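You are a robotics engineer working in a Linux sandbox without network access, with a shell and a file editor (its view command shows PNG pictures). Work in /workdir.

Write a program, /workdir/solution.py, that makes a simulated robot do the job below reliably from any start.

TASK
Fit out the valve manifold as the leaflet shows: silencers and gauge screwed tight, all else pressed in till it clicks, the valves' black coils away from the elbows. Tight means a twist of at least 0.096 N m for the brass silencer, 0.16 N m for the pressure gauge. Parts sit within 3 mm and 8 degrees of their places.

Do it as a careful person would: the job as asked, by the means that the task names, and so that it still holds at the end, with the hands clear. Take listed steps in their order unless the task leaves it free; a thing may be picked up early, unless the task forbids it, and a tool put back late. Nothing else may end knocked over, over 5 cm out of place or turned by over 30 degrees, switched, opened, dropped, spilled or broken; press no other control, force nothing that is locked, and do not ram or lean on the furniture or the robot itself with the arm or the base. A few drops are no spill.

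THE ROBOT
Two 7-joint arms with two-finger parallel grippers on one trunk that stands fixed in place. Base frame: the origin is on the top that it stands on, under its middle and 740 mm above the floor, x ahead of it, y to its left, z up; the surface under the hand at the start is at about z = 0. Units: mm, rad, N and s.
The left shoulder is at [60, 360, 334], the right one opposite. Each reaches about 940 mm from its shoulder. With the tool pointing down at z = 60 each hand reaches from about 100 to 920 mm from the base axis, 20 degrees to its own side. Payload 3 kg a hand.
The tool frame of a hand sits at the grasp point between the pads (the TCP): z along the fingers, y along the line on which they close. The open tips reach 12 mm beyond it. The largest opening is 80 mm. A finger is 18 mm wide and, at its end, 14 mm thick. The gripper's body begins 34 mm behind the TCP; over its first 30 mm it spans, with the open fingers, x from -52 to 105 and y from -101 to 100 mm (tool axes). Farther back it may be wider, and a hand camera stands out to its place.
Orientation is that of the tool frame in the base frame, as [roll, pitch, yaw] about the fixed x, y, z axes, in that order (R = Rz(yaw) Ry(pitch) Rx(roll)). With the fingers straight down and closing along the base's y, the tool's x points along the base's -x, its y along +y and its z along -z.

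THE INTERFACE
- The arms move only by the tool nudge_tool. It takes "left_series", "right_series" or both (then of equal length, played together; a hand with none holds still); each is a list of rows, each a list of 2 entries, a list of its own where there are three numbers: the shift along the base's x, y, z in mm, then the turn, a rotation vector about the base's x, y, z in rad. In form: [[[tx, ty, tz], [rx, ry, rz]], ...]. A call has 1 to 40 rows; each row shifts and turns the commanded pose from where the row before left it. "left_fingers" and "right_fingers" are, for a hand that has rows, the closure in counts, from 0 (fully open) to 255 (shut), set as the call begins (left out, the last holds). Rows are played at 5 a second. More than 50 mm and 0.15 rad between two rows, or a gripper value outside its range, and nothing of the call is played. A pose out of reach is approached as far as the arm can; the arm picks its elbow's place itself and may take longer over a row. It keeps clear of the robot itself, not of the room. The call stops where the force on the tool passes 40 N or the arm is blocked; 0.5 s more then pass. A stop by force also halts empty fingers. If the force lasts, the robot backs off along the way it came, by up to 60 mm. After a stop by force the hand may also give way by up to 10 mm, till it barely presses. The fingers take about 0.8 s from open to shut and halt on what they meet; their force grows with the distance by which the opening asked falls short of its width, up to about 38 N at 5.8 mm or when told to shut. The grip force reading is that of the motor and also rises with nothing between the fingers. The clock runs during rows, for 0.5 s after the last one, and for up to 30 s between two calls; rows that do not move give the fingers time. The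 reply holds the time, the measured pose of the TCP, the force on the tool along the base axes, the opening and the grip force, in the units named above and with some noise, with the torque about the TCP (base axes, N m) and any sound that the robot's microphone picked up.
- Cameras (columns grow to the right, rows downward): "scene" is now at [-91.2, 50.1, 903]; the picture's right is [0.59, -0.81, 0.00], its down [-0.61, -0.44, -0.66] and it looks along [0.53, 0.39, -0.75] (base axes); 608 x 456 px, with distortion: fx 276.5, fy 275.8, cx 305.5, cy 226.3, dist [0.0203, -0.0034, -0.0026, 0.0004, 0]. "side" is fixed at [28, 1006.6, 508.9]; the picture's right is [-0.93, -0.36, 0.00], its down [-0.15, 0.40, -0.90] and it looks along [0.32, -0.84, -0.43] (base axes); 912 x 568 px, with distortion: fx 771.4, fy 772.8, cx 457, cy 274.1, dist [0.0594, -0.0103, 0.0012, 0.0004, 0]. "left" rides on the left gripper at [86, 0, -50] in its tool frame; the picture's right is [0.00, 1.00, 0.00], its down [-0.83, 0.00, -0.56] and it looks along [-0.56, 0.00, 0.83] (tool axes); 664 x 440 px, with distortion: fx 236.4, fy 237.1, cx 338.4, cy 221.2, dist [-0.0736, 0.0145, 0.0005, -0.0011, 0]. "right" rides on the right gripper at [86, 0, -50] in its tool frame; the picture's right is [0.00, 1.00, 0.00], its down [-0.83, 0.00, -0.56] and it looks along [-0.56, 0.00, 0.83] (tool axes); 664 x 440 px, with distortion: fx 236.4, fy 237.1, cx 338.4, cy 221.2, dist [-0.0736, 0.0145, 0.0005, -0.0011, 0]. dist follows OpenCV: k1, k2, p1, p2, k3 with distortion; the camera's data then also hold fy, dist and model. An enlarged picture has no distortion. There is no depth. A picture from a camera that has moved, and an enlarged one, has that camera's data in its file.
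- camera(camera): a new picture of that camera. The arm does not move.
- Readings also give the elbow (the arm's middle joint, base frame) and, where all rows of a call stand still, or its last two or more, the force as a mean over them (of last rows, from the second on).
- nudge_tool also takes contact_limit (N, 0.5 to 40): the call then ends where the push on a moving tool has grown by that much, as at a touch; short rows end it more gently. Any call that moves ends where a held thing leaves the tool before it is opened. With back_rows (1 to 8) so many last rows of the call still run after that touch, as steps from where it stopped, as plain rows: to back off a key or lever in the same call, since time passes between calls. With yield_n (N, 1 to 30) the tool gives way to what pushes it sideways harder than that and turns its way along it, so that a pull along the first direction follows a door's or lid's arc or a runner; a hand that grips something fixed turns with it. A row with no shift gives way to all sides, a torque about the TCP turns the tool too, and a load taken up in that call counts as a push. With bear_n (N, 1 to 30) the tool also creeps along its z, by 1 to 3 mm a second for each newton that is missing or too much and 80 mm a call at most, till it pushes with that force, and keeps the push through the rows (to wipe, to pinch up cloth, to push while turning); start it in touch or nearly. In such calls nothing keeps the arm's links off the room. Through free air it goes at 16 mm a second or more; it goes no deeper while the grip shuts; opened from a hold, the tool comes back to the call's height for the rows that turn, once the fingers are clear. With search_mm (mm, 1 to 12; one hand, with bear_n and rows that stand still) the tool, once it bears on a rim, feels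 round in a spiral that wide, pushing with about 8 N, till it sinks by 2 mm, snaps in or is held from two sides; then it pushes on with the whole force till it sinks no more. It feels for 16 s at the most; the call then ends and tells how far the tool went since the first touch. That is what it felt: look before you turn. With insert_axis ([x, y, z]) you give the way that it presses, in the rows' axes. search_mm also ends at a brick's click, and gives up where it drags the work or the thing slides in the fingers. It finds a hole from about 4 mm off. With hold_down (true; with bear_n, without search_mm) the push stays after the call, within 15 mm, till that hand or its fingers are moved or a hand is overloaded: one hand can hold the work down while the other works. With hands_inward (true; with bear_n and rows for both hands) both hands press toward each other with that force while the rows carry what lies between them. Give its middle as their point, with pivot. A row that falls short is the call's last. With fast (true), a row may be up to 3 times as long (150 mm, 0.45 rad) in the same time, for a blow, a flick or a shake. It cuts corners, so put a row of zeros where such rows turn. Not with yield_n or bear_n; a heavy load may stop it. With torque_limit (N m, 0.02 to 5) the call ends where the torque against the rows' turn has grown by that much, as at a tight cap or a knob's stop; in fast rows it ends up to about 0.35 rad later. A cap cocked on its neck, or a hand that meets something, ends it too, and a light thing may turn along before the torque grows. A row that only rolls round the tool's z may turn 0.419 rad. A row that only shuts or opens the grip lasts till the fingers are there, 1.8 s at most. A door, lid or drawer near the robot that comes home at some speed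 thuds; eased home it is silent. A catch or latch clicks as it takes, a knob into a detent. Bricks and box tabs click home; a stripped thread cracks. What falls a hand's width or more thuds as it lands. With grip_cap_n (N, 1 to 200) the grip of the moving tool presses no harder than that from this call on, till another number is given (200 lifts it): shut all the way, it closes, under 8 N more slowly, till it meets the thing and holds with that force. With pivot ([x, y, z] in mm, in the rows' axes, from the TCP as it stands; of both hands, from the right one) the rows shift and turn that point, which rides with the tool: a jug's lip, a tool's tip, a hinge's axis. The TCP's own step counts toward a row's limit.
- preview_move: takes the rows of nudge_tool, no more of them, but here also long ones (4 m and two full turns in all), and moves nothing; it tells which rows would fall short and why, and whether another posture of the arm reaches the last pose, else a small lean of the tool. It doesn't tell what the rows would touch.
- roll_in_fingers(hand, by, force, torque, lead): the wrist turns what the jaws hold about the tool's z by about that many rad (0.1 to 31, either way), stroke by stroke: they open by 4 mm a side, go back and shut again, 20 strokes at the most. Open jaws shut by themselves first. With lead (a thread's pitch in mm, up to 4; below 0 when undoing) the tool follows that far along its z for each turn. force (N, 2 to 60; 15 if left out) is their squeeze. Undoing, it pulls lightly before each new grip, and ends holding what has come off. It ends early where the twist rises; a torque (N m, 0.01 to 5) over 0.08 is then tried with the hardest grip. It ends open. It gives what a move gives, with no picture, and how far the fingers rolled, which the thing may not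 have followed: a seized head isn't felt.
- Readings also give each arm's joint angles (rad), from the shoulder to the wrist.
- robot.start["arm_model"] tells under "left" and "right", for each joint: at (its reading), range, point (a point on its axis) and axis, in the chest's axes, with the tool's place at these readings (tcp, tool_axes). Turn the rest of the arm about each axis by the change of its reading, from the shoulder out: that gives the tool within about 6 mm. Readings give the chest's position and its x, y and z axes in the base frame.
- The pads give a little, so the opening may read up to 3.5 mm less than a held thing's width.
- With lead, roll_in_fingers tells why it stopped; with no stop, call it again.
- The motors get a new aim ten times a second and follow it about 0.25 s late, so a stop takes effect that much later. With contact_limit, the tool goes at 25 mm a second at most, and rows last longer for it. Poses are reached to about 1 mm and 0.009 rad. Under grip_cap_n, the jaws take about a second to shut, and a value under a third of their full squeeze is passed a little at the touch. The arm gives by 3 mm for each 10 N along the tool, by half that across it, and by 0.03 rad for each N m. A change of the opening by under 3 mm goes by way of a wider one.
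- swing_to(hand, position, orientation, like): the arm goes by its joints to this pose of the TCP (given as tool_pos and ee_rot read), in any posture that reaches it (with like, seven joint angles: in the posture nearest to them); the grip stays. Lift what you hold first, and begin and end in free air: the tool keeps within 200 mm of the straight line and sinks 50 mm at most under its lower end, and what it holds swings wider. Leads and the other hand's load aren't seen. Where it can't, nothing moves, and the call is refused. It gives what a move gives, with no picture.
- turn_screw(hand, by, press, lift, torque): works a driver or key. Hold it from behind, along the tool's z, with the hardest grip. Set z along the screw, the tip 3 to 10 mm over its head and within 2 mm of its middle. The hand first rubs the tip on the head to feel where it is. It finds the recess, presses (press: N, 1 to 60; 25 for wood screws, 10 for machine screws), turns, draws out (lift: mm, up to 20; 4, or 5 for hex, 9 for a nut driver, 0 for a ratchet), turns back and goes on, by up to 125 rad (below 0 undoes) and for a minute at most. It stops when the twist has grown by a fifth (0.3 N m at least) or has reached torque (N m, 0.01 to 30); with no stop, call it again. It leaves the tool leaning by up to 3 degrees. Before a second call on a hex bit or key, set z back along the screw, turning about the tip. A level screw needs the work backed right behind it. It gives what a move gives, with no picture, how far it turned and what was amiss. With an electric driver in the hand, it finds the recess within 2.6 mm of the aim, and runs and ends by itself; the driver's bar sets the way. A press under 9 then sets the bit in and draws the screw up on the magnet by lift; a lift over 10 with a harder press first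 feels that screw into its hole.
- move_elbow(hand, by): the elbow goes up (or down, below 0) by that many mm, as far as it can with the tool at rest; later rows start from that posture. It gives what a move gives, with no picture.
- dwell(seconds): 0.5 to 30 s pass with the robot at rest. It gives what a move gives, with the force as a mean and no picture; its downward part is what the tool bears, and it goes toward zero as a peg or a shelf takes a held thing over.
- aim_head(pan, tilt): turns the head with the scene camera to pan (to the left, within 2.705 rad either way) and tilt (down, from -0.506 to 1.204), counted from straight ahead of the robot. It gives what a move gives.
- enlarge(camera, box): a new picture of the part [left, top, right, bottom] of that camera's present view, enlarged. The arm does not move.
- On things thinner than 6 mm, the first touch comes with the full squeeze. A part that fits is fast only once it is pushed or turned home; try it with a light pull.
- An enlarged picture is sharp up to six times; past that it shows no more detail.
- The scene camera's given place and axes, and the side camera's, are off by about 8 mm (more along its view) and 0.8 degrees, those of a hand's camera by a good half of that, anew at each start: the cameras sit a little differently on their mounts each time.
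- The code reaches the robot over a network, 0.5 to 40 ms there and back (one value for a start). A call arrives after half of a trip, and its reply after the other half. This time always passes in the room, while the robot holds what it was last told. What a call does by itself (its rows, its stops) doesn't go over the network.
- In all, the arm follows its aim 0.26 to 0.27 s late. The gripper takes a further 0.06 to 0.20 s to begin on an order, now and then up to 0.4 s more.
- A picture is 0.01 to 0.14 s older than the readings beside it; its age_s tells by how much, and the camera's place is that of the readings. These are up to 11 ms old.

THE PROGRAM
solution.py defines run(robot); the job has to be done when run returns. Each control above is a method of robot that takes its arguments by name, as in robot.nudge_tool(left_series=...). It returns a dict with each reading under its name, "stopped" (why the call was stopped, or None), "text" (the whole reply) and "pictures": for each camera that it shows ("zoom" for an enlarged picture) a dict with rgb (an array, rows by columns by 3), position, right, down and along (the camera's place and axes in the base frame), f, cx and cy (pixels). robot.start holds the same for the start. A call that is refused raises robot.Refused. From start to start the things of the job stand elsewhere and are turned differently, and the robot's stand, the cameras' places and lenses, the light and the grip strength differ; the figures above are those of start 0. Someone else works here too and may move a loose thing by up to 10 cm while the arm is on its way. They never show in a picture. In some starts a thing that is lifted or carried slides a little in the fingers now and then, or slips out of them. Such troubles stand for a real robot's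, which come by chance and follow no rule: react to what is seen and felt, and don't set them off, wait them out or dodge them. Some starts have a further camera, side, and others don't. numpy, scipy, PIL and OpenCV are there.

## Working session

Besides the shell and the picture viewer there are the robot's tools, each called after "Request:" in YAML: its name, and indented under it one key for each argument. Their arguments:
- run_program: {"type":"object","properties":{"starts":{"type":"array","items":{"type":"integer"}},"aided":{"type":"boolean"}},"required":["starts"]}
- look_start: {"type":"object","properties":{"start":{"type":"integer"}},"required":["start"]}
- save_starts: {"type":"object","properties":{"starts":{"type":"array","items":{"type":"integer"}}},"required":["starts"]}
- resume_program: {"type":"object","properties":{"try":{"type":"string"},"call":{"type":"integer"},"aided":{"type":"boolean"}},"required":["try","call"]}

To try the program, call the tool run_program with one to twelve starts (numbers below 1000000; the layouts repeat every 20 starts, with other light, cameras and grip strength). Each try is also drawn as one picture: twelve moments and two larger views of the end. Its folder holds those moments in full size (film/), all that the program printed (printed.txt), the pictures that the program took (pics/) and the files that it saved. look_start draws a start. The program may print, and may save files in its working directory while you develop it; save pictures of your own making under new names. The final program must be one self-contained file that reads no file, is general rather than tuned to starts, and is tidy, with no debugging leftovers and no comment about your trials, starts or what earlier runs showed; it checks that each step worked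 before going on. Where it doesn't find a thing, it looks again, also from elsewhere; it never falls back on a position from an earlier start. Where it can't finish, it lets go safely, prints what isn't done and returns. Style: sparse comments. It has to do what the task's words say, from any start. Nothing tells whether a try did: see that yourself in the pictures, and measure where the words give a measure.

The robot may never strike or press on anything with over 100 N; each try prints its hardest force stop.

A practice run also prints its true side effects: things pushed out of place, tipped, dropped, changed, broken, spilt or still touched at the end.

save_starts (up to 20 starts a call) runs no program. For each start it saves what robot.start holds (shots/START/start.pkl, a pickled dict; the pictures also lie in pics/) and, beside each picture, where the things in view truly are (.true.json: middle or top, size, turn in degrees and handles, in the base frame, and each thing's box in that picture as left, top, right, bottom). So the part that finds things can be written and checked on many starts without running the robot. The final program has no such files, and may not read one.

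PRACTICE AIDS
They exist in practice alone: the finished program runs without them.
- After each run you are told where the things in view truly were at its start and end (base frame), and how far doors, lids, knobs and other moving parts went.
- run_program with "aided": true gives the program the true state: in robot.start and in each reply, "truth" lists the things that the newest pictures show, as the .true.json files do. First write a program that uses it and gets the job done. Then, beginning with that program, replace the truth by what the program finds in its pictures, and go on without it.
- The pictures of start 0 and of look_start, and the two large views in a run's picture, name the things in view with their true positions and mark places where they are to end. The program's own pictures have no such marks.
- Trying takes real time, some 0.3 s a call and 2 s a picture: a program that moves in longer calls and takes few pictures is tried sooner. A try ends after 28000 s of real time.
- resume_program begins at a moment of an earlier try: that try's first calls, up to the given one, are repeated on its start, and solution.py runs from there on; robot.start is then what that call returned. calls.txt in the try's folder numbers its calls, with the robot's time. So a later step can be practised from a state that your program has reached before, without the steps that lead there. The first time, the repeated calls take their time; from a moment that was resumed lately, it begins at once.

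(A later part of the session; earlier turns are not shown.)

Request:
run_program:
  starts: [20,22,25,28,29,32,33,34,21,37]
  aided: true

```text
start 20: the program ran to its end; ended at 150 s after 127 calls; force stops 0; side effects: none; picture: runs/018_start20/film.png
truly, at the start (base frame, mm): blue valve middle [377.0, 404.0, 27.0], turned -97.0 degrees; orange valve middle [455.0, 503.0, 35.0], turned -90.0 degrees; green valve middle [275.0, 502.0, 27.0], turned 175.0 degrees; blanking module middle [455.0, 347.0, 23.0], turned -90.0 degrees; elbow connector middle [390.0, 317.0, 19.0], turned -170.0 degrees; elbow connector middle [583.0, 49.0, 19.0], turned 160.0 degrees; elbow connector middle [392.0, 135.0, 7.0], turned -29.0 degrees; stop plug middle [342.0, 530.0, 17.0], turned -6.0 degrees; brass silencer middle [360.0, 360.0, 23.0], turned -62.0 degrees; brass silencer middle [345.0, 141.0, 23.0], turned 146.0 degrees; pressure gauge middle [403.0, 47.0, 22.0], turned -3.0 degrees; output flange middle [460.0, -20.0, 7.0], turned -90.0 degrees; fitting holder middle [449.0, 173.0, 10.0], turned -81.0 degrees; leaflet middle [624.0, 300.0, 133.0], turned -90.0 degrees; valve holder middle [455.0, 425.0, 10.0], turned -90.0 degrees; pin carrier middle [455.0, -115.0, 29.0], turned -75.0 degrees
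truly, at the end (base frame, mm): blue valve middle [377.0, 404.0, 27.0], turned -97.0 degrees; orange valve middle [455.0, 503.0, 35.0], turned -90.0 degrees; green valve middle [275.0, 502.0, 27.0], turned 175.0 degrees; blanking module middle [455.0, 347.0, 23.0], turned -90.0 degrees; elbow connector middle [390.0, 317.0, 19.0], turned -170.0 degrees; elbow connector middle [583.0, 49.0, 19.0], turned 160.0 degrees; elbow connector middle [392.0, 135.0, 7.0], turned -29.0 degrees; stop plug middle [342.0, 530.0, 17.0], turned -6.0 degrees; brass silencer middle [360.0, 360.0, 23.0], turned -62.0 degrees; brass silencer middle [345.0, 141.0, 23.0], turned 146.0 degrees; pressure gauge middle [403.0, 47.0, 22.0], turned -3.0 degrees; ball bearing middle [370.0, -35.0, 6.0], turned -90.0 degrees; ring roller middle [295.0, -15.0, 10.0], turned -90.0 degrees; ring roller middle [295.0, -65.0, 10.0], turned -90.0 degrees; output flange middle [460.0, -20.0, 7.0], turned -90.0 degrees; brass cam middle [360.0, -115.0, 10.0], turned -40.0 degrees
truly, parts that move: third main switch turns from 0 (shut) to 90 (open) degrees: 90 at the start, 90 to 90 on the way, 90 at the end
plate [299.89 300.07  26.  ] 0.01 0.099 137 28
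  swing dev left [-0.63 -0.05 -0.06  2.61  0.17  1.   -1.34] [ 0.19 -0.01 -0.2   0.   -0.01 -0.01  0.01]
253

start 22: the program ran to its end; ended at 151 s after 134 calls; force stops 0; side effects: none; picture: runs/018_start22/film.png
truly, at the start (base frame, mm): blue valve middle [373.0, 436.0, 27.0], turned 48.0 degrees; orange valve middle [308.0, 374.0, 27.0], turned -4.0 degrees; green valve middle [405.0, 301.0, 35.0], turned -90.0 degrees; blanking module middle [328.0, 169.0, 15.0], turned -105.0 degrees; elbow connector middle [291.0, -123.0, 19.0], turned 56.0 degrees; elbow connector middle [498.0, -115.0, 19.0], turned -13.0 degrees; elbow connector middle [337.0, 257.0, 7.0], turned 43.0 degrees; stop plug middle [317.0, 105.0, 7.0], turned -83.0 degrees; brass silencer middle [409.0, -122.0, 23.0], turned -94.0 degrees; brass silencer middle [346.0, -50.0, 9.0], turned 122.0 degrees; pressure gauge middle [313.0, 4.0, 21.0], turned -59.0 degrees; third main switch middle [570.0, 543.0, 8.0], turned to 90.0 degrees (shut 0.0, open 90.0); leaflet middle [571.0, 190.0, 133.0], turned -92.0 degrees; valve holder middle [405.0, 275.0, 10.0], turned -90.0 degrees; fitting holder middle [410.0, 34.0, 10.0], turned -90.0 degrees; output flange middle [410.0, -170.0, 7.0], turned -90.0 degrees
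truly, at the end (base frame, mm): blue valve middle [373.0, 436.0, 27.0], turned 48.0 degrees; orange valve middle [308.0, 374.0, 27.0], turned -4.0 degrees; green valve middle [405.0, 301.0, 35.0], turned -90.0 degrees; blanking module middle [328.0, 169.0, 15.0], turned -105.0 degrees; elbow connector middle [291.0, -123.0, 19.0], turned 56.0 degrees; elbow connector middle [498.0, -115.0, 19.0], turned -13.0 degrees; elbow connector middle [337.0, 257.0, 7.0], turned 43.0 degrees; stop plug middle [317.0, 105.0, 7.0], turned -83.0 degrees; brass silencer middle [409.0, -122.0, 23.0], turned -94.0 degrees; brass silencer middle [346.0, -50.0, 9.0], turned 122.0 degrees; pressure gauge middle [313.0, 4.0, 21.0], turned -59.0 degrees; fitting holder middle [410.0, 34.0, 10.0], turned -90.0 degrees; output flange middle [410.0, -170.0, 7.0], turned -90.0 degrees; ball bearing middle [320.0, -185.0, 6.0], turned -90.0 degrees; pin carrier middle [405.0, -265.0, 29.0], turned -75.0 degrees; ring roller middle [245.0, -165.0, 10.0], turned -90.0 degrees
truly, parts that move: third main switch turns from 0 (shut) to 90 (open) degrees: 90 at the start, 90 to 90 on the way, 90 at the end
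plate [249.8  150.11  26.  ] 0.01 0.099 157 37
  swing dev right [ 0.6  -0.05 -0.07  2.71 -0.01  0.48 -1.04] [ 0.18 -0.01 -0.18  0.   -0.03 -0.    0.02]
271

start 25: the program ran to its end; ended at 137 s after 115 calls; force stops 0; side effects: none; picture: runs/018_start25/film.png
truly, at the start (base frame, mm): blue valve middle [399.0, 252.0, 35.0], turned -93.0 degrees; orange valve middle [369.0, 385.0, 35.0], turned 142.0 degrees; green valve middle [456.0, 433.0, 27.0], turned -120.0 degrees; blanking module middle [248.0, -57.0, 15.0], turned 97.0 degrees; elbow connector middle [318.0, 60.0, 7.0], turned -122.0 degrees; elbow connector middle [310.0, 226.0, 19.0], turned -63.0 degrees; elbow connector middle [324.0, 31.0, 10.0], turned 23.0 degrees; stop plug middle [316.0, 304.0, 17.0], turned -67.0 degrees; brass silencer middle [354.0, -135.0, 23.0], turned -104.0 degrees; brass silencer middle [430.0, 3.0, 35.0], turned -90.0 degrees; pressure gauge middle [436.0, -122.0, 21.0], turned 3.0 degrees; output flange middle [410.0, -171.0, 7.0], turned -90.0 degrees; fitting holder middle [405.0, 25.0, 10.0], turned -90.0 degrees; pin carrier middle [405.0, -265.0, 29.0], turned -75.0 degrees; leaflet middle [574.0, 150.0, 133.0], turned -90.0 degrees; ball bearing middle [320.0, -185.0, 6.0], turned -90.0 degrees
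truly, at the end (base frame, mm): blue valve middle [399.0, 252.0, 35.0], turned -93.0 degrees; orange valve middle [369.0, 385.0, 35.0], turned 142.0 degrees; green valve middle [456.0, 433.0, 27.0], turned -120.0 degrees; blanking module middle [248.0, -57.0, 15.0], turned 97.0 degrees; elbow connector middle [318.0, 60.0, 7.0], turned -122.0 degrees; elbow connector middle [310.0, 226.0, 19.0], turned -63.0 degrees; elbow connector middle [324.0, 31.0, 10.0], turned 23.0 degrees; stop plug middle [316.0, 304.0, 17.0], turned -67.0 degrees; brass silencer middle [354.0, -135.0, 23.0], turned -104.0 degrees; brass silencer middle [430.0, 3.0, 35.0], turned -90.0 degrees; pressure gauge middle [436.0, -122.0, 21.0], turned 3.0 degrees; fitting holder middle [405.0, 25.0, 10.0], turned -90.0 degrees; output flange middle [410.0, -171.0, 7.0], turned -90.0 degrees; ball bearing middle [320.0, -185.0, 6.0], turned -90.0 degrees; pin carrier middle [405.0, -265.0, 29.0], turned -75.0 degrees; ring roller middle [245.0, -165.0, 10.0], turned -90.0 degrees
truly, parts that move: third main switch turns from 0 (shut) to 90 (open) degrees: 90 at the start, 90 to 90 on the way, 90 at the end
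plate [249.63 149.88  26.  ] -0.03 0.099 137 26
  swing dev right [ 0.48 -0.02  0.01  2.68  0.    0.48 -0.03] [ 0.29  0.   -0.3  -0.   -0.01  0.    0.01]
241

start 28: the program ran to its end; ended at 130 s after 117 calls; force stops 0; side effects: none; picture: runs/018_start28/film.png
truly, at the start (base frame, mm): blue valve middle [332.0, 285.0, 9.0], turned -88.0 degrees; orange valve middle [515.0, 519.0, 27.0], turned -44.0 degrees; green valve middle [422.0, 528.0, 27.0], turned 57.0 degrees; blanking module middle [257.0, 58.0, 15.0], turned -82.0 degrees; elbow connector middle [488.0, -6.0, 19.0], turned -176.0 degrees; elbow connector middle [334.0, 412.0, 19.0], turned 7.0 degrees; elbow connector middle [432.0, 103.0, 25.0], turned 94.0 degrees; stop plug middle [308.0, 13.0, 17.0], turned 82.0 degrees; brass silencer middle [331.0, 80.0, 23.0], turned 70.0 degrees; brass silencer middle [345.0, 216.0, 9.0], turned 24.0 degrees; pressure gauge middle [405.0, 43.0, 33.0], turned -90.0 degrees; valve holder middle [405.0, 375.0, 10.0], turned -90.0 degrees; leaflet middle [574.0, 250.0, 133.0], turned -90.0 degrees; fitting holder middle [405.0, 125.0, 10.0], turned -90.0 degrees; output flange middle [410.0, -70.0, 7.0], turned -90.0 degrees; pin carrier middle [405.0, -165.0, 29.0], turned -75.0 degrees
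truly, at the end (base frame, mm): blue valve middle [332.0, 285.0, 9.0], turned -88.0 degrees; orange valve middle [515.0, 519.0, 27.0], turned -44.0 degrees; green valve middle [422.0, 528.0, 27.0], turned 57.0 degrees; blanking module middle [257.0, 58.0, 15.0], turned -82.0 degrees; elbow connector middle [488.0, -6.0, 19.0], turned -176.0 degrees; elbow connector middle [334.0, 412.0, 19.0], turned 7.0 degrees; elbow connector middle [432.0, 103.0, 25.0], turned 94.0 degrees; stop plug middle [308.0, 13.0, 17.0], turned 82.0 degrees; brass silencer middle [331.0, 80.0, 23.0], turned 70.0 degrees; brass silencer middle [345.0, 216.0, 9.0], turned 24.0 degrees; pressure gauge middle [405.0, 43.0, 33.0], turned -90.0 degrees; output flange middle [410.0, -70.0, 7.0], turned -90.0 degrees; pin carrier middle [405.0, -165.0, 29.0], turned -75.0 degrees; ball bearing middle [320.0, -85.0, 6.0], turned -90.0 degrees; brass cam middle [310.0, -165.0, 10.0], turned -40.0 degrees; knurled nut middle [425.0, -245.0, 12.0], turned -90.0 degrees
truly, parts that move: third main switch turns from 0 (shut) to 90 (open) degrees: 90 at the start, 90 to 90 on the way, 90 at the end
  swing dev left [-0.59 -0.01  0.34  2.18  0.01  1.53  0.14] [-0.3  -0.    0.3  -0.    0.01 -0.   -0.01]
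plate [250.06 249.92  26.  ] -0.08 0.105 129 26
  swing dev left [-0.67 -0.03  0.54  2.61 -0.05  0.99  1.47] [ 0.45  0.   -0.45 -0.   -0.02  0.    0.01]
  swing dev left [-0.99  0.05  0.54  2.56  0.01  0.98  0.07] [ 0.16 -0.   -0.16 -0.    0.01  0.   -0.01]
236

start 29: the program ran to its end; ended at 146 s after 121 calls; force stops 0; side effects: none; picture: runs/018_start29/film.png
truly, at the start (base frame, mm): blue valve middle [455.0, 299.0, 35.0], turned -90.0 degrees; orange valve middle [417.0, 481.0, 27.0], turned -63.0 degrees; green valve middle [571.0, 467.0, 27.0], turned 120.0 degrees; blanking module middle [248.0, 429.0, 15.0], turned -93.0 degrees; elbow connector middle [377.0, 302.0, 19.0], turned -106.0 degrees; elbow connector middle [300.0, -6.0, 19.0], turned -88.0 degrees; elbow connector middle [559.0, -73.0, 19.0], turned -24.0 degrees; stop plug middle [388.0, 375.0, 17.0], turned 156.0 degrees; brass silencer middle [374.0, 113.0, 23.0], turned 27.0 degrees; brass silencer middle [429.0, -78.0, 23.0], turned 91.0 degrees; pressure gauge middle [371.0, 204.0, 17.0], turned -49.0 degrees; leaflet middle [609.0, 203.0, 133.0], turned -90.0 degrees; valve holder middle [455.0, 325.0, 10.0], turned -90.0 degrees; third main switch middle [621.0, 592.0, 8.0], turned to 90.0 degrees (shut 0.0, open 90.0); fitting holder middle [455.0, 75.0, 10.0], turned -90.0 degrees; output flange middle [460.0, -120.0, 7.0], turned -90.0 degrees
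truly, at the end (base frame, mm): blue valve middle [455.0, 299.0, 35.0], turned -90.0 degrees; orange valve middle [417.0, 481.0, 27.0], turned -63.0 degrees; green valve middle [571.0, 467.0, 27.0], turned 120.0 degrees; blanking module middle [248.0, 429.0, 15.0], turned -93.0 degrees; elbow connector middle [377.0, 302.0, 19.0], turned -106.0 degrees; elbow connector middle [300.0, -6.0, 19.0], turned -88.0 degrees; elbow connector middle [559.0, -73.0, 19.0], turned -24.0 degrees; stop plug middle [388.0, 375.0, 17.0], turned 156.0 degrees; brass silencer middle [374.0, 113.0, 23.0], turned 27.0 degrees; brass silencer middle [429.0, -78.0, 23.0], turned 91.0 degrees; pressure gauge middle [371.0, 204.0, 17.0], turned -49.0 degrees; output flange middle [460.0, -120.0, 7.0], turned -90.0 degrees; pin carrier middle [455.0, -215.0, 29.0], turned -75.0 degrees; ball bearing middle [370.0, -135.0, 6.0], turned -90.0 degrees; brass cam middle [360.0, -215.0, 10.0], turned -40.0 degrees; knurled nut middle [475.0, -295.0, 12.0], turned -90.0 degrees
truly, parts that move: third main switch turns from 0 (shut) to 90 (open) degrees: 90 at the start, 90 to 90 on the way, 90 at the end
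plate [299.9 200.1  26. ] -0.1 0.086 131 27
  swing dev right [ 1.04  0.06 -0.13  2.57  0.02  0.5  -2.24] [-0.17  0.    0.17  0.   -0.02 -0.    0.01]
  swing dev right [ 1.14  0.09 -0.54  2.51  0.35  0.96 -1.24] [-0.16 -0.01  0.16  0.   -0.02 -0.01  0.02]
256

start 32: the program ran to its end; ended at 138 s after 117 calls; force stops 0; side effects: none; picture: runs/018_start32/film.png
truly, at the start (base frame, mm): blue valve middle [330.0, 434.0, 27.0], turned -107.0 degrees; orange valve middle [434.0, 631.0, 27.0], turned -158.0 degrees; green valve middle [196.0, 587.0, 27.0], turned -103.0 degrees; blanking module middle [404.0, 501.0, 23.0], turned -91.0 degrees; elbow connector middle [267.0, 174.0, 19.0], turned 13.0 degrees; elbow connector middle [321.0, 300.0, 19.0], turned -149.0 degrees; elbow connector middle [461.0, 293.0, 7.0], turned 146.0 degrees; stop plug middle [440.0, 349.0, 12.0], turned -15.0 degrees; brass silencer middle [355.0, 83.0, 23.0], turned 93.0 degrees; brass silencer middle [321.0, 175.0, 23.0], turned -85.0 degrees; pressure gauge middle [412.0, 102.0, 22.0], turned 71.0 degrees; leaflet middle [574.0, 350.0, 133.0], turned -90.0 degrees; leaflet middle [574.0, -190.0, 133.0], turned -90.0 degrees; valve holder middle [405.0, 475.0, 10.0], turned -90.0 degrees; pin carrier middle [405.0, -65.0, 29.0], turned -75.0 degrees; output flange middle [410.0, 30.0, 7.0], turned -90.0 degrees
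truly, at the end (base frame, mm): blue valve middle [330.0, 434.0, 27.0], turned -107.0 degrees; orange valve middle [434.0, 631.0, 27.0], turned -158.0 degrees; green valve middle [196.0, 587.0, 27.0], turned -103.0 degrees; blanking module middle [404.0, 501.0, 23.0], turned -91.0 degrees; elbow connector middle [267.0, 174.0, 19.0], turned 13.0 degrees; elbow connector middle [321.0, 300.0, 19.0], turned -149.0 degrees; elbow connector middle [461.0, 293.0, 7.0], turned 146.0 degrees; stop plug middle [440.0, 349.0, 12.0], turned -15.0 degrees; brass silencer middle [355.0, 83.0, 23.0], turned 93.0 degrees; brass silencer middle [321.0, 175.0, 23.0], turned -85.0 degrees; pressure gauge middle [412.0, 102.0, 22.0], turned 71.0 degrees; pin carrier middle [405.0, -65.0, 29.0], turned -75.0 degrees; output flange middle [410.0, 30.0, 7.0], turned -90.0 degrees; ball bearing middle [320.0, 15.0, 6.0], turned -90.0 degrees; brass cam middle [310.0, -65.0, 10.0], turned -40.0 degrees; knurled nut middle [425.0, -145.0, 12.0], turned -90.0 degrees
truly, parts that move: third main switch turns from 0 (shut) to 90 (open) degrees: 90 at the start, 90 to 90 on the way, 90 at the end
plate [250.11 349.86  26.  ] 0.06 0.082 122 26
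245

start 33: the program ran to its end; ended at 132 s after 118 calls; force stops 0; side effects: none; picture: runs/018_start33/film.png
truly, at the start (base frame, mm): blue valve middle [402.0, 244.0, 35.0], turned -93.0 degrees; orange valve middle [326.0, 381.0, 9.0], turned 132.0 degrees; green valve middle [324.0, 8.0, 27.0], turned 39.0 degrees; blanking module middle [399.0, 192.0, 23.0], turned -93.0 degrees; elbow connector middle [345.0, 133.0, 7.0], turned 113.0 degrees; elbow connector middle [530.0, -99.0, 19.0], turned -29.0 degrees; elbow connector middle [330.0, 85.0, 19.0], turned -177.0 degrees; stop plug middle [328.0, 196.0, 17.0], turned 39.0 degrees; brass silencer middle [380.0, 3.0, 35.0], turned -90.0 degrees; brass silencer middle [336.0, -49.0, 23.0], turned -147.0 degrees; pressure gauge middle [330.0, -102.0, 22.0], turned 78.0 degrees; leaflet middle [566.0, 156.0, 133.0], turned -90.0 degrees; fitting holder middle [405.0, 25.0, 10.0], turned -90.0 degrees; output flange middle [410.0, -170.0, 7.0], turned -90.0 degrees; valve holder middle [403.0, 270.0, 10.0], turned -93.0 degrees; pin carrier middle [405.0, -265.0, 29.0], turned -75.0 degrees
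truly, at the end (base frame, mm): blue valve middle [402.0, 244.0, 35.0], turned -93.0 degrees; orange valve middle [326.0, 381.0, 9.0], turned 132.0 degrees; green valve middle [324.0, 8.0, 27.0], turned 39.0 degrees; blanking module middle [399.0, 192.0, 23.0], turned -93.0 degrees; elbow connector middle [345.0, 133.0, 7.0], turned 113.0 degrees; elbow connector middle [330.0, 85.0, 19.0], turned -177.0 degrees; stop plug middle [328.0, 196.0, 17.0], turned 39.0 degrees; brass silencer middle [380.0, 3.0, 35.0], turned -90.0 degrees; brass silencer middle [336.0, -49.0, 23.0], turned -147.0 degrees; pressure gauge middle [330.0, -102.0, 22.0], turned 78.0 degrees; fitting holder middle [405.0, 25.0, 10.0], turned -90.0 degrees; output flange middle [410.0, -170.0, 7.0], turned -90.0 degrees; ball bearing middle [320.0, -185.0, 6.0], turned -90.0 degrees; pin carrier middle [405.0, -265.0, 29.0], turned -75.0 degrees; ring roller middle [245.0, -165.0, 10.0], turned -90.0 degrees; ring roller middle [245.0, -215.0, 10.0], turned -90.0 degrees
truly, parts that move: third main switch turns from 0 (shut) to 90 (open) degrees: 90 at the start, 90 to 90 on the way, 90 at the end
plate [249.71 150.12  26.  ] 0.02 0.104 129 27
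252

start 34: the program ran to its end; ended at 128 s after 117 calls; force stops 0; side effects: none; picture: runs/018_start34/film.png
truly, at the start (base frame, mm): blue valve middle [389.0, 137.0, 20.0], turned 0.0 degrees; orange valve middle [292.0, 443.0, 27.0], turned 79.0 degrees; green valve middle [258.0, 330.0, 27.0], turned 19.0 degrees; blanking module middle [478.0, 427.0, 15.0], turned 115.0 degrees; elbow connector middle [224.0, -3.0, 19.0], turned -115.0 degrees; elbow connector middle [328.0, -40.0, 19.0], turned 27.0 degrees; elbow connector middle [369.0, 72.0, 7.0], turned 16.0 degrees; stop plug middle [378.0, 235.0, 17.0], turned 26.0 degrees; brass silencer middle [512.0, -119.0, 23.0], turned -73.0 degrees; brass silencer middle [377.0, 44.0, 23.0], turned -58.0 degrees; pressure gauge middle [455.0, -57.0, 33.0], turned -90.0 degrees; fitting holder middle [455.0, 25.0, 10.0], turned -90.0 degrees; output flange middle [460.0, -170.0, 7.0], turned -90.0 degrees; leaflet middle [625.0, 155.0, 133.0], turned -91.0 degrees; ball bearing middle [370.0, -185.0, 6.0], turned -90.0 degrees; pin carrier middle [455.0, -265.0, 29.0], turned -75.0 degrees
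truly, at the end (base frame, mm): blue valve middle [389.0, 137.0, 20.0], turned 0.0 degrees; orange valve middle [292.0, 443.0, 27.0], turned 79.0 degrees; green valve middle [258.0, 330.0, 27.0], turned 19.0 degrees; blanking module middle [478.0, 427.0, 15.0], turned 115.0 degrees; elbow connector middle [224.0, -3.0, 19.0], turned -115.0 degrees; elbow connector middle [328.0, -40.0, 19.0], turned 27.0 degrees; elbow connector middle [369.0, 72.0, 7.0], turned 16.0 degrees; stop plug middle [378.0, 235.0, 17.0], turned 26.0 degrees; brass silencer middle [512.0, -119.0, 23.0], turned -73.0 degrees; brass silencer middle [377.0, 44.0, 23.0], turned -58.0 degrees; pressure gauge middle [455.0, -57.0, 33.0], turned -90.0 degrees; output flange middle [460.0, -170.0, 7.0], turned -90.0 degrees; ball bearing middle [370.0, -185.0, 6.0], turned -90.0 degrees; fitting holder middle [455.0, 25.0, 10.0], turned -90.0 degrees; pin carrier middle [455.0, -265.0, 29.0], turned -75.0 degrees; ring roller middle [295.0, -165.0, 10.0], turned -90.0 degrees
truly, parts that move: third main switch turns from 0 (shut) to 90 (open) degrees: 90 at the start, 90 to 90 on the way, 90 at the end
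plate [299.82 149.93  26.  ] 0.03 0.092 130 26
  swing dev left [ 0.12  0.03 -0.03  2.6  -0.72  0.69 -2.44] [-0.23  0.    0.24  0.   -0.01  0.01  0.01]
239

start 21: the program ran to its end; ended at 136 s after 119 calls; force stops 0; side effects: none; picture: runs/018_start21/film.png
truly, at the start (base frame, mm): blue valve middle [256.0, 374.0, 27.0], turned -43.0 degrees; orange valve middle [540.0, 420.0, 27.0], turned 130.0 degrees; green valve middle [386.0, 424.0, 27.0], turned 64.0 degrees; blanking module middle [328.0, 218.0, 15.0], turned -75.0 degrees; elbow connector middle [331.0, 161.0, 19.0], turned 71.0 degrees; elbow connector middle [459.0, -50.0, 7.0], turned 33.0 degrees; elbow connector middle [316.0, 324.0, 19.0], turned 1.0 degrees; stop plug middle [341.0, 21.0, 17.0], turned 20.0 degrees; brass silencer middle [473.0, -118.0, 23.0], turned -9.0 degrees; brass silencer middle [338.0, 100.0, 23.0], turned 23.0 degrees; pressure gauge middle [350.0, -69.0, 22.0], turned -105.0 degrees; leaflet middle [574.0, 150.0, 133.0], turned -90.0 degrees; third main switch middle [570.0, 543.0, 8.0], turned to 90.0 degrees (shut 0.0, open 90.0); fitting holder middle [405.0, 25.0, 10.0], turned -90.0 degrees; valve holder middle [405.0, 275.0, 10.0], turned -90.0 degrees; output flange middle [410.0, -170.0, 7.0], turned -90.0 degrees
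truly, at the end (base frame, mm): blue valve middle [256.0, 374.0, 27.0], turned -43.0 degrees; orange valve middle [540.0, 420.0, 27.0], turned 130.0 degrees; green valve middle [386.0, 424.0, 27.0], turned 64.0 degrees; blanking module middle [328.0, 218.0, 15.0], turned -75.0 degrees; elbow connector middle [331.0, 161.0, 19.0], turned 71.0 degrees; elbow connector middle [459.0, -50.0, 7.0], turned 33.0 degrees; elbow connector middle [316.0, 324.0, 19.0], turned 1.0 degrees; stop plug middle [341.0, 21.0, 17.0], turned 20.0 degrees; brass silencer middle [473.0, -118.0, 23.0], turned -9.0 degrees; brass silencer middle [338.0, 100.0, 23.0], turned 23.0 degrees; pressure gauge middle [350.0, -69.0, 22.0], turned -105.0 degrees; fitting holder middle [405.0, 25.0, 10.0], turned -90.0 degrees; output flange middle [410.0, -170.0, 7.0], turned -90.0 degrees; ball bearing middle [320.0, -185.0, 6.0], turned -90.0 degrees; pin carrier middle [405.0, -265.0, 29.0], turned -75.0 degrees; ring roller middle [245.0, -165.0, 10.0], turned -90.0 degrees
truly, parts that move: third main switch turns from 0 (shut) to 90 (open) degrees: 90 at the start, 90 to 90 on the way, 90 at the end
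plate [249.85 150.08  26.  ] 0.08 0.11 131 27
249

start 37: the program ran to its end; ended at 128 s after 117 calls; force stops 0; side effects: none; picture: runs/018_start37/film.png
truly, at the start (base frame, mm): blue valve middle [309.0, 360.0, 27.0], turned -147.0 degrees; orange valve middle [533.0, 437.0, 27.0], turned 72.0 degrees; green valve middle [387.0, 220.0, 9.0], turned -36.0 degrees; blanking module middle [442.0, 425.0, 15.0], turned -118.0 degrees; elbow connector middle [281.0, -100.0, 19.0], turned 59.0 degrees; elbow connector middle [526.0, -143.0, 19.0], turned -35.0 degrees; elbow connector middle [377.0, 144.0, 19.0], turned -140.0 degrees; stop plug middle [366.0, 104.0, 17.0], turned 147.0 degrees; brass silencer middle [384.0, -119.0, 23.0], turned -128.0 degrees; brass silencer middle [389.0, 61.0, 23.0], turned 0.0 degrees; pressure gauge middle [455.0, -113.0, 22.0], turned -47.0 degrees; leaflet middle [623.0, 157.0, 133.0], turned -91.0 degrees; valve holder middle [457.0, 268.0, 10.0], turned -87.0 degrees; output flange middle [460.0, -170.0, 7.0], turned -90.0 degrees; pin carrier middle [455.0, -265.0, 29.0], turned -75.0 degrees; fitting holder middle [455.0, 25.0, 10.0], turned -90.0 degrees
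truly, at the end (base frame, mm): blue valve middle [309.0, 360.0, 27.0], turned -147.0 degrees; orange valve middle [533.0, 437.0, 27.0], turned 72.0 degrees; green valve middle [387.0, 220.0, 9.0], turned -36.0 degrees; blanking module middle [442.0, 425.0, 15.0], turned -118.0 degrees; elbow connector middle [281.0, -100.0, 19.0], turned 59.0 degrees; elbow connector middle [526.0, -143.0, 19.0], turned -35.0 degrees; elbow connector middle [377.0, 144.0, 19.0], turned -140.0 degrees; stop plug middle [366.0, 104.0, 17.0], turned 147.0 degrees; brass silencer middle [384.0, -119.0, 23.0], turned -128.0 degrees; brass silencer middle [389.0, 61.0, 23.0], turned 0.0 degrees; pressure gauge middle [455.0, -113.0, 22.0], turned -47.0 degrees; output flange middle [460.0, -170.0, 7.0], turned -90.0 degrees; ball bearing middle [370.0, -185.0, 6.0], turned -90.0 degrees; fitting holder middle [455.0, 25.0, 10.0], turned -90.0 degrees; pin carrier middle [455.0, -265.0, 29.0], turned -75.0 degrees; ring roller middle [295.0, -165.0, 10.0], turned -90.0 degrees
truly, parts that move: third main switch turns from 0 (shut) to 90 (open) degrees: 90 at the start, 90 to 90 on the way, 90 at the end
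  swing dev left [ 0.66  0.04 -0.12  2.58  0.01  0.95  1.58] [ 0.16  0.   -0.16 -0.    0.01  0.   -0.  ]
plate [299.99 149.99  26.  ] -0.07 0.11 133 26
245
```

```bash
cd /workdir; ls; wc -l src/*.py
```

```text
D.pkl
b.sh
cal0.py
cal1.py
cal10.py
cal11.py
cal12.py
cal2.py
cal3.py
cal4.py
cal5.py
cal6.py
cal7.py
cal8.py
cal9.py
col0.py
col1.py
cols.pkl
det0.py
devlib.py
dump.py
found0.pkl
found12.pkl
found13.pkl
found14.pkl
found2.pkl
found5.pkl
found8.pkl
found9.pkl
kin.py
kin0.py
lib0.py
load.py
m006.pkl
m1.py
m10.py
m11.py
m2.py
m2h.py
m3.py
m4.py
m5.py
m6.py
m7.py
m8.py
m9.py
mont.py
o1.txt
o2.txt
p0.py
p1.py
p2.py
pics
prep.pkl
prep.py
raw.py
runs
shape.py
shape2.py
shots
solution.py
src
start0
t1.py
t2.py
t3.py
t4.py
t5.py
t6.py
t7.py
t8.py
t9.py
tru.py
two.sh
v
  126 src/a_geo.py
  133 src/b_arm.py
  254 src/c_rig.py
  128 src/d0_things.py
   43 src/da_kinds.py
   51 src/db_world.py
   90 src/e_cal.py
  207 src/f_find.py
 1032 total
```

```bash
cd /workdir; cat src/a_geo.py src/b_arm.py
```

```text
"""Fits out the valve manifold in the leaflet's order.

The hand cameras are calibrated on the manifold's holes and the parts are found by fitting solid
models to the pictures. A part that lies is set upright by passing it from hand to hand.
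"""
import functools
import itertools

import cv2
import numpy as np
from scipy import ndimage
from scipy.optimize import least_squares
from scipy.sparse.csgraph import dijkstra
from scipy.spatial import ConvexHull, cKDTree
from scipy.spatial.transform import Rotation

HANDS = ("left", "right")
OTHER = {"left": "right", "right": "left"}
X, Y, Z = np.eye(3)
RNG = np.random.default_rng(1)


class Trouble(Exception):
    """A step did not work; the caller may try again."""


# ---------------------------------------------------------------- geometry

def unit(v):
    v = np.asarray(v, float)
    return v / np.maximum(np.linalg.norm(v, axis=-1, keepdims=True), 1e-12)


def turn(axis, degrees):
    return Rotation.from_rotvec(unit(axis) * np.radians(degrees)).as_matrix()


def rotvec(R):
    return Rotation.from_matrix(R).as_rotvec()


def pose(p=(0, 0, 0), R=np.eye(3)):
    p, R = np.asarray(p, float), np.asarray(R, float)
    T = np.zeros(np.broadcast_shapes(p.shape[:-1], R.shape[:-2]) + (4, 4))
    T[..., :3, :3], T[..., :3, 3], T[..., 3, 3] = R, p, 1
    return T


def inverse(T):
    R = np.swapaxes(T[..., :3, :3], -1, -2)
    return pose(-(R @ T[..., :3, 3:])[..., 0], R)


def apply(T, points):
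    return points @ np.swapaxes(T[..., :3, :3], -1, -2) + T[..., None, :3, 3]


def shifted(T, by):
    return pose(T[..., :3, 3] + by, T[..., :3, :3])


def stepped(T, step):
    """T shifted by step[:3] and turned about its own origin by step[3:], both in base axes."""
    return pose(T[:3, 3] + step[..., :3], Rotation.from_rotvec(step[..., 3:]).as_matrix() @ T[:3, :3])


def difference(A, B):
    return np.r_[B[:3, 3] - A[:3, 3], rotvec(B[:3, :3] @ A[:3, :3].T)]


def gap(A, B):
    """Distance in mm and angle in degrees between two poses."""
    d = difference(A, B)
    return np.linalg.norm(d[:3]), np.degrees(np.linalg.norm(d[3:]))


def pointing_down(yaw):
    return turn(Z, yaw) @ np.diag([-1.0, 1, -1])


def direction(azimuth, tilt):
    return turn(Z, azimuth) @ turn(Y, tilt) @ Z


def angle_about(axis, a, b):
    return np.arctan2(np.cross(a, b) @ axis, (a * b).sum(-1) - (a @ axis) * (b @ axis))


def two_turns(u, v, a, b):
    """The angles about u and, before that, about v, square to it, that take each a to b; with their rows."""
    square = (a * a).sum(1) - (b @ u) ** 2 - (a @ v) ** 2
    k = np.flatnonzero(square > 0)
    side = np.r_[np.sqrt(square[k]), -np.sqrt(square[k])]
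    k = np.r_[k, k]
    between = np.c_[b[k] @ u, a[k] @ v, side] @ [u, v, np.cross(u, v)]
    return k, angle_about(u, between, b[k]), angle_about(v, a[k], between)


def distances(a, b):
    """Between all points of a (..., n, 3) and of b (..., m, 3)."""
    squares = (a * a).sum(-1)[..., None] + (b * b).sum(-1)[..., None, :] - 2 * a @ np.swapaxes(b, -1, -2)
    return np.sqrt(np.maximum(squares, 0))


def box_distance(points, boxes):
    """Least signed distance of points (..., n, 3) to axis-parallel boxes (m, 2, 3)."""
    least = np.full(points.shape[:-2], np.inf)
    if points.shape[-2] == 0:
        return least
    for low, high in np.asarray(boxes, points.dtype):
        d = np.maximum(low - points, points - high)
        out = np.maximum(d, 0)
        deepest = np.maximum(np.maximum(d[..., 0], d[..., 1]), d[..., 2])
        d = np.sqrt(np.einsum("...k,...k", out, out)) + np.minimum(deepest, 0)
        least = np.minimum(least, d.min(-1))
    return least


def box_skin(boxes, spacing):
    skins = []
    for low, high in np.asarray(boxes, float):
        axes = [np.linspace(a, b, int(np.ceil((b - a) / spacing)) + 1) for a, b in zip(low, high)]
        grid = np.stack(np.meshgrid(*axes), -1).reshape(-1, 3)
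        skins.append(grid[((grid == low) | (grid == high)).any(1)])
    return np.vstack(skins)


# ---------------------------------------------------------------- the robot's own shape and reach

CAMERA = pose([86, 0, -50], np.array([[0, 1, 0], [-0.8269, 0, -0.5624], [-0.5624, 0, 0.8269]]).T)
PALM = np.array([[[-21, -97, -60], [21, 97, -34]],
                 [[-14, -103, -100], [14, 103, -38]],
                 [[-29, -92, -105], [29, 92, -60]],
                 [[-53, -18, -85], [-20, 18, -43]],
                 [[67, -17, -92], [117, 17, -44]],
                 [[20, -10, -112], [86, 10, -60]],
                 [[-45, -45, -165], [45, 45, -105]],
                 [[-36, -92, -148], [36, 90, -105]]], float)
PALM_SKIN = box_skin(PALM, 25)

# Spheres that cover the right arm with all joints at zero: link, centre from the shoulder, radius.
SPHERES = np.array([
    (0, 0, 0, -300, 78), (0, 0, 0, -250, 74), (0, 0, 0, -200, 66), (0, 0, 0, -155, 62),
    (1, 0, 0, -110, 64), (1, 0, -25, -60, 62), (1, 0, 25, -60, 62), (1, 0, -68, 0, 60), (1, 0, 68, 0, 60),
    (1, 0, 0, 0, 60), (2, 0, 0, 100, 70), (2, 0, 0, 190, 62),
    (3, 20, 0, 260, 70), (3, 82, -52, 316, 62), (3, 82, 52, 316, 62),
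    (4, 0, 0, 400, 70), (4, 0, 0, 480, 62), (5, 0, 20, 530, 60),
    (5, 0, 75, 580, 45), (5, 0, 80, 640, 42), (5, 0, 70, 700, 56),
    (6, 0, 0, 700, 54), (6, -45, 0, 700, 50), (6, -88, 0, 655, 48), (6, -88, 0, 720, 48)], float)
LINK, RADIUS = SPHERES[:, 0].astype(int), SPHERES[:, 4]


def fingers(opening):
    h = opening / 2
    one = np.array([[[-9, h, -6], [9, h + 14.5, 12]],
                    [[-10.7, h + 8, -14], [10.7, h + 22, -6]],
                    [[-10.7, h + 9, -34], [10.7, h + 27, -14]]])
    other = one.copy()
    other[:, :, 1] = -one[:, ::-1, 1]
    return np.vstack([one, other])


@functools.lru_cache(maxsize=None)
def hand_skin(opening, spacing):
    """Points all over a hand, more widely spaced farther from the fingers."""
    parts = (fingers(opening), 1), (PALM[[0, 1, 3, 4]], 2), (PALM[[2, 5, 6, 7]], 5)
    return np.vstack([box_skin(boxes, min(spacing * k, 20)) for boxes, k in parts]).astype(np.float32)


class Arm:
    """Seven joints: the first three meet in the shoulder, the fifth and sixth in the wrist."""

    def __init__(self, model, chest):
        self.at = np.array(model["at"])
        self.low, self.high = np.array(model["range"]).T
        self.points = np.array(model["point"]) + chest
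        self.axes = unit(model["axis"])
        self.tool = pose(np.array(model["tcp"]) + chest,
                         Rotation.from_matrix(np.array(model["tool_axes"]).T).as_matrix())
        self.shoulder, self.wrist = (
            self.points[j] + self.axes[j] * ((self.points[j + 1] - self.points[j]) @ self.axes[j]) for j in (0, 4))
        stretched = inverse(self.links(np.zeros((1, 7)))[0, LINK])
        mirror = [1, -np.sign(self.shoulder[1]), 1]
        self.centres = apply(stretched, (SPHERES[:, 1:4] * mirror + self.shoulder)[:, None])

    def joint(self, j, change):
        cross, change = np.cross(np.eye(3), self.axes[j]), change[:, None, None]
        R = np.eye(3) + np.sin(change) * cross + (1 - np.cos(change)) * (cross @ cross)
        return pose(self.points[j] - R @ self.points[j], R)

    def links(self, q):
        frames = [np.broadcast_to(np.eye(4), (len(q), 4, 4))]
        for j in range(7):
            frames.append(frames[-1] @ self.joint(j, q[:, j] - self.at[j]))
        return np.stack(frames, 1)

    def tcp(self, q):
        return self.links(np.atleast_2d(q))[:, 7] @ self.tool

    def body(self, q):
        """Sphere centres and tool poses for joint angles (n, 7)."""
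        frames = self.links(q)
        return apply(frames[:, LINK], self.centres)[:, :, 0], frames[:, 7] @ self.tool

    def slack(self, q):
        return np.minimum(q - self.low, self.high - q)

    def awkwardness(self, q):
        tight = np.maximum(0.45 - self.slack(q), 0)
        straight = np.maximum(0.9 - q[..., 3], 0)
        return 0.8 * q[..., 2] ** 2 + 10 * ((tight ** 2).sum(-1) + straight ** 2) + 0.25 * np.abs(q[..., 4])

    def solve(self, T, last):
        """All postures for tool poses T with the last joint's angles: the pose's index and the joints."""
        def moved(U, point):
            return apply(U, point[None])[:, 0]

        forearm = T @ inverse(self.tool) @ self.joint(6, self.at[6] - last)
        upper, lower = np.cross(self.axes[3], [self.shoulder, self.wrist] - self.points[3])
        span = ((moved(forearm, self.wrist) - self.shoulder) ** 2).sum(1)
        cosine = (upper @ upper + lower @ lower - span) / 2 / np.linalg.norm(upper) / np.linalg.norm(lower)
        index = np.flatnonzero(np.abs(cosine) < 1)
        folded = angle_about(self.axes[3], lower, upper)
        elbow = folded - np.sign(folded) * np.arccos(cosine[index])
        k, q5, q6 = two_turns(self.axes[4], self.axes[5], moved(inverse(forearm[index]), self.shoulder) - self.wrist,
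                              moved(self.joint(3, -elbow), self.shoulder) - self.wrist)
        index, rest = index[k], np.c_[elbow[k], q5, q6]
        R = (forearm[index] @ inverse(self.joint(3, elbow[k]) @ self.joint(4, q5) @ self.joint(5, q6)))[:, :3, :3]
        k, q1, q2 = two_turns(self.axes[0], self.axes[1], np.tile(self.axes[2], (len(R), 1)), R @ self.axes[2])
        left = np.swapaxes((self.joint(0, q1) @ self.joint(1, q2))[:, :3, :3], 1, 2) @ R[k]
        q3 = angle_about(self.axes[2], self.axes[1], left @ self.axes[1])
        q = np.c_[q1, q2, q3, rest[k], last[index[k]] - self.at[6]] + self.at
        start = (self.low + self.high) / 2 - np.pi
        q = (q - start) % (2 * np.pi) + start
        good = self.slack(q).min(1) > 0.05
        return index[k][good], q[good]

    def postures(self, T):
        last = np.linspace(self.low[6] + 0.1, self.high[6] - 0.1, 56)
        index, q = self.solve(np.repeat(T, len(last), 0), np.tile(last, len(T)))
        return index // len(last), q

    def follow(self, T, q):
        """For tool poses T, the postures nearest to the postures q; NaN where there is none."""
        changes = np.linspace(-0.3, 0.3, 7)
        index, found = self.solve(np.repeat(T, len(changes), 0), (q[:, 6:] + changes).ravel())
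        index //= len(changes)
        way = np.linalg.norm(found - q[index], axis=1)
        order = np.argsort(-way)
        order = order[way[order] < 1.2]
        nearest = np.full(q.shape, np.nan)
        nearest[index[order]] = found[order]
        return nearest

    def self_clearance(self, centres, tools):
        near, far = LINK <= 2, LINK >= 5
        outer = np.concatenate([apply(tools, PALM_SKIN), centres[:, far]], 1)
        radii = np.r_[np.zeros(len(PALM_SKIN)), RADIUS[far]]
        return (distances(centres[:, near], outer) - RADIUS[near, None] - radii).min((1, 2))
```

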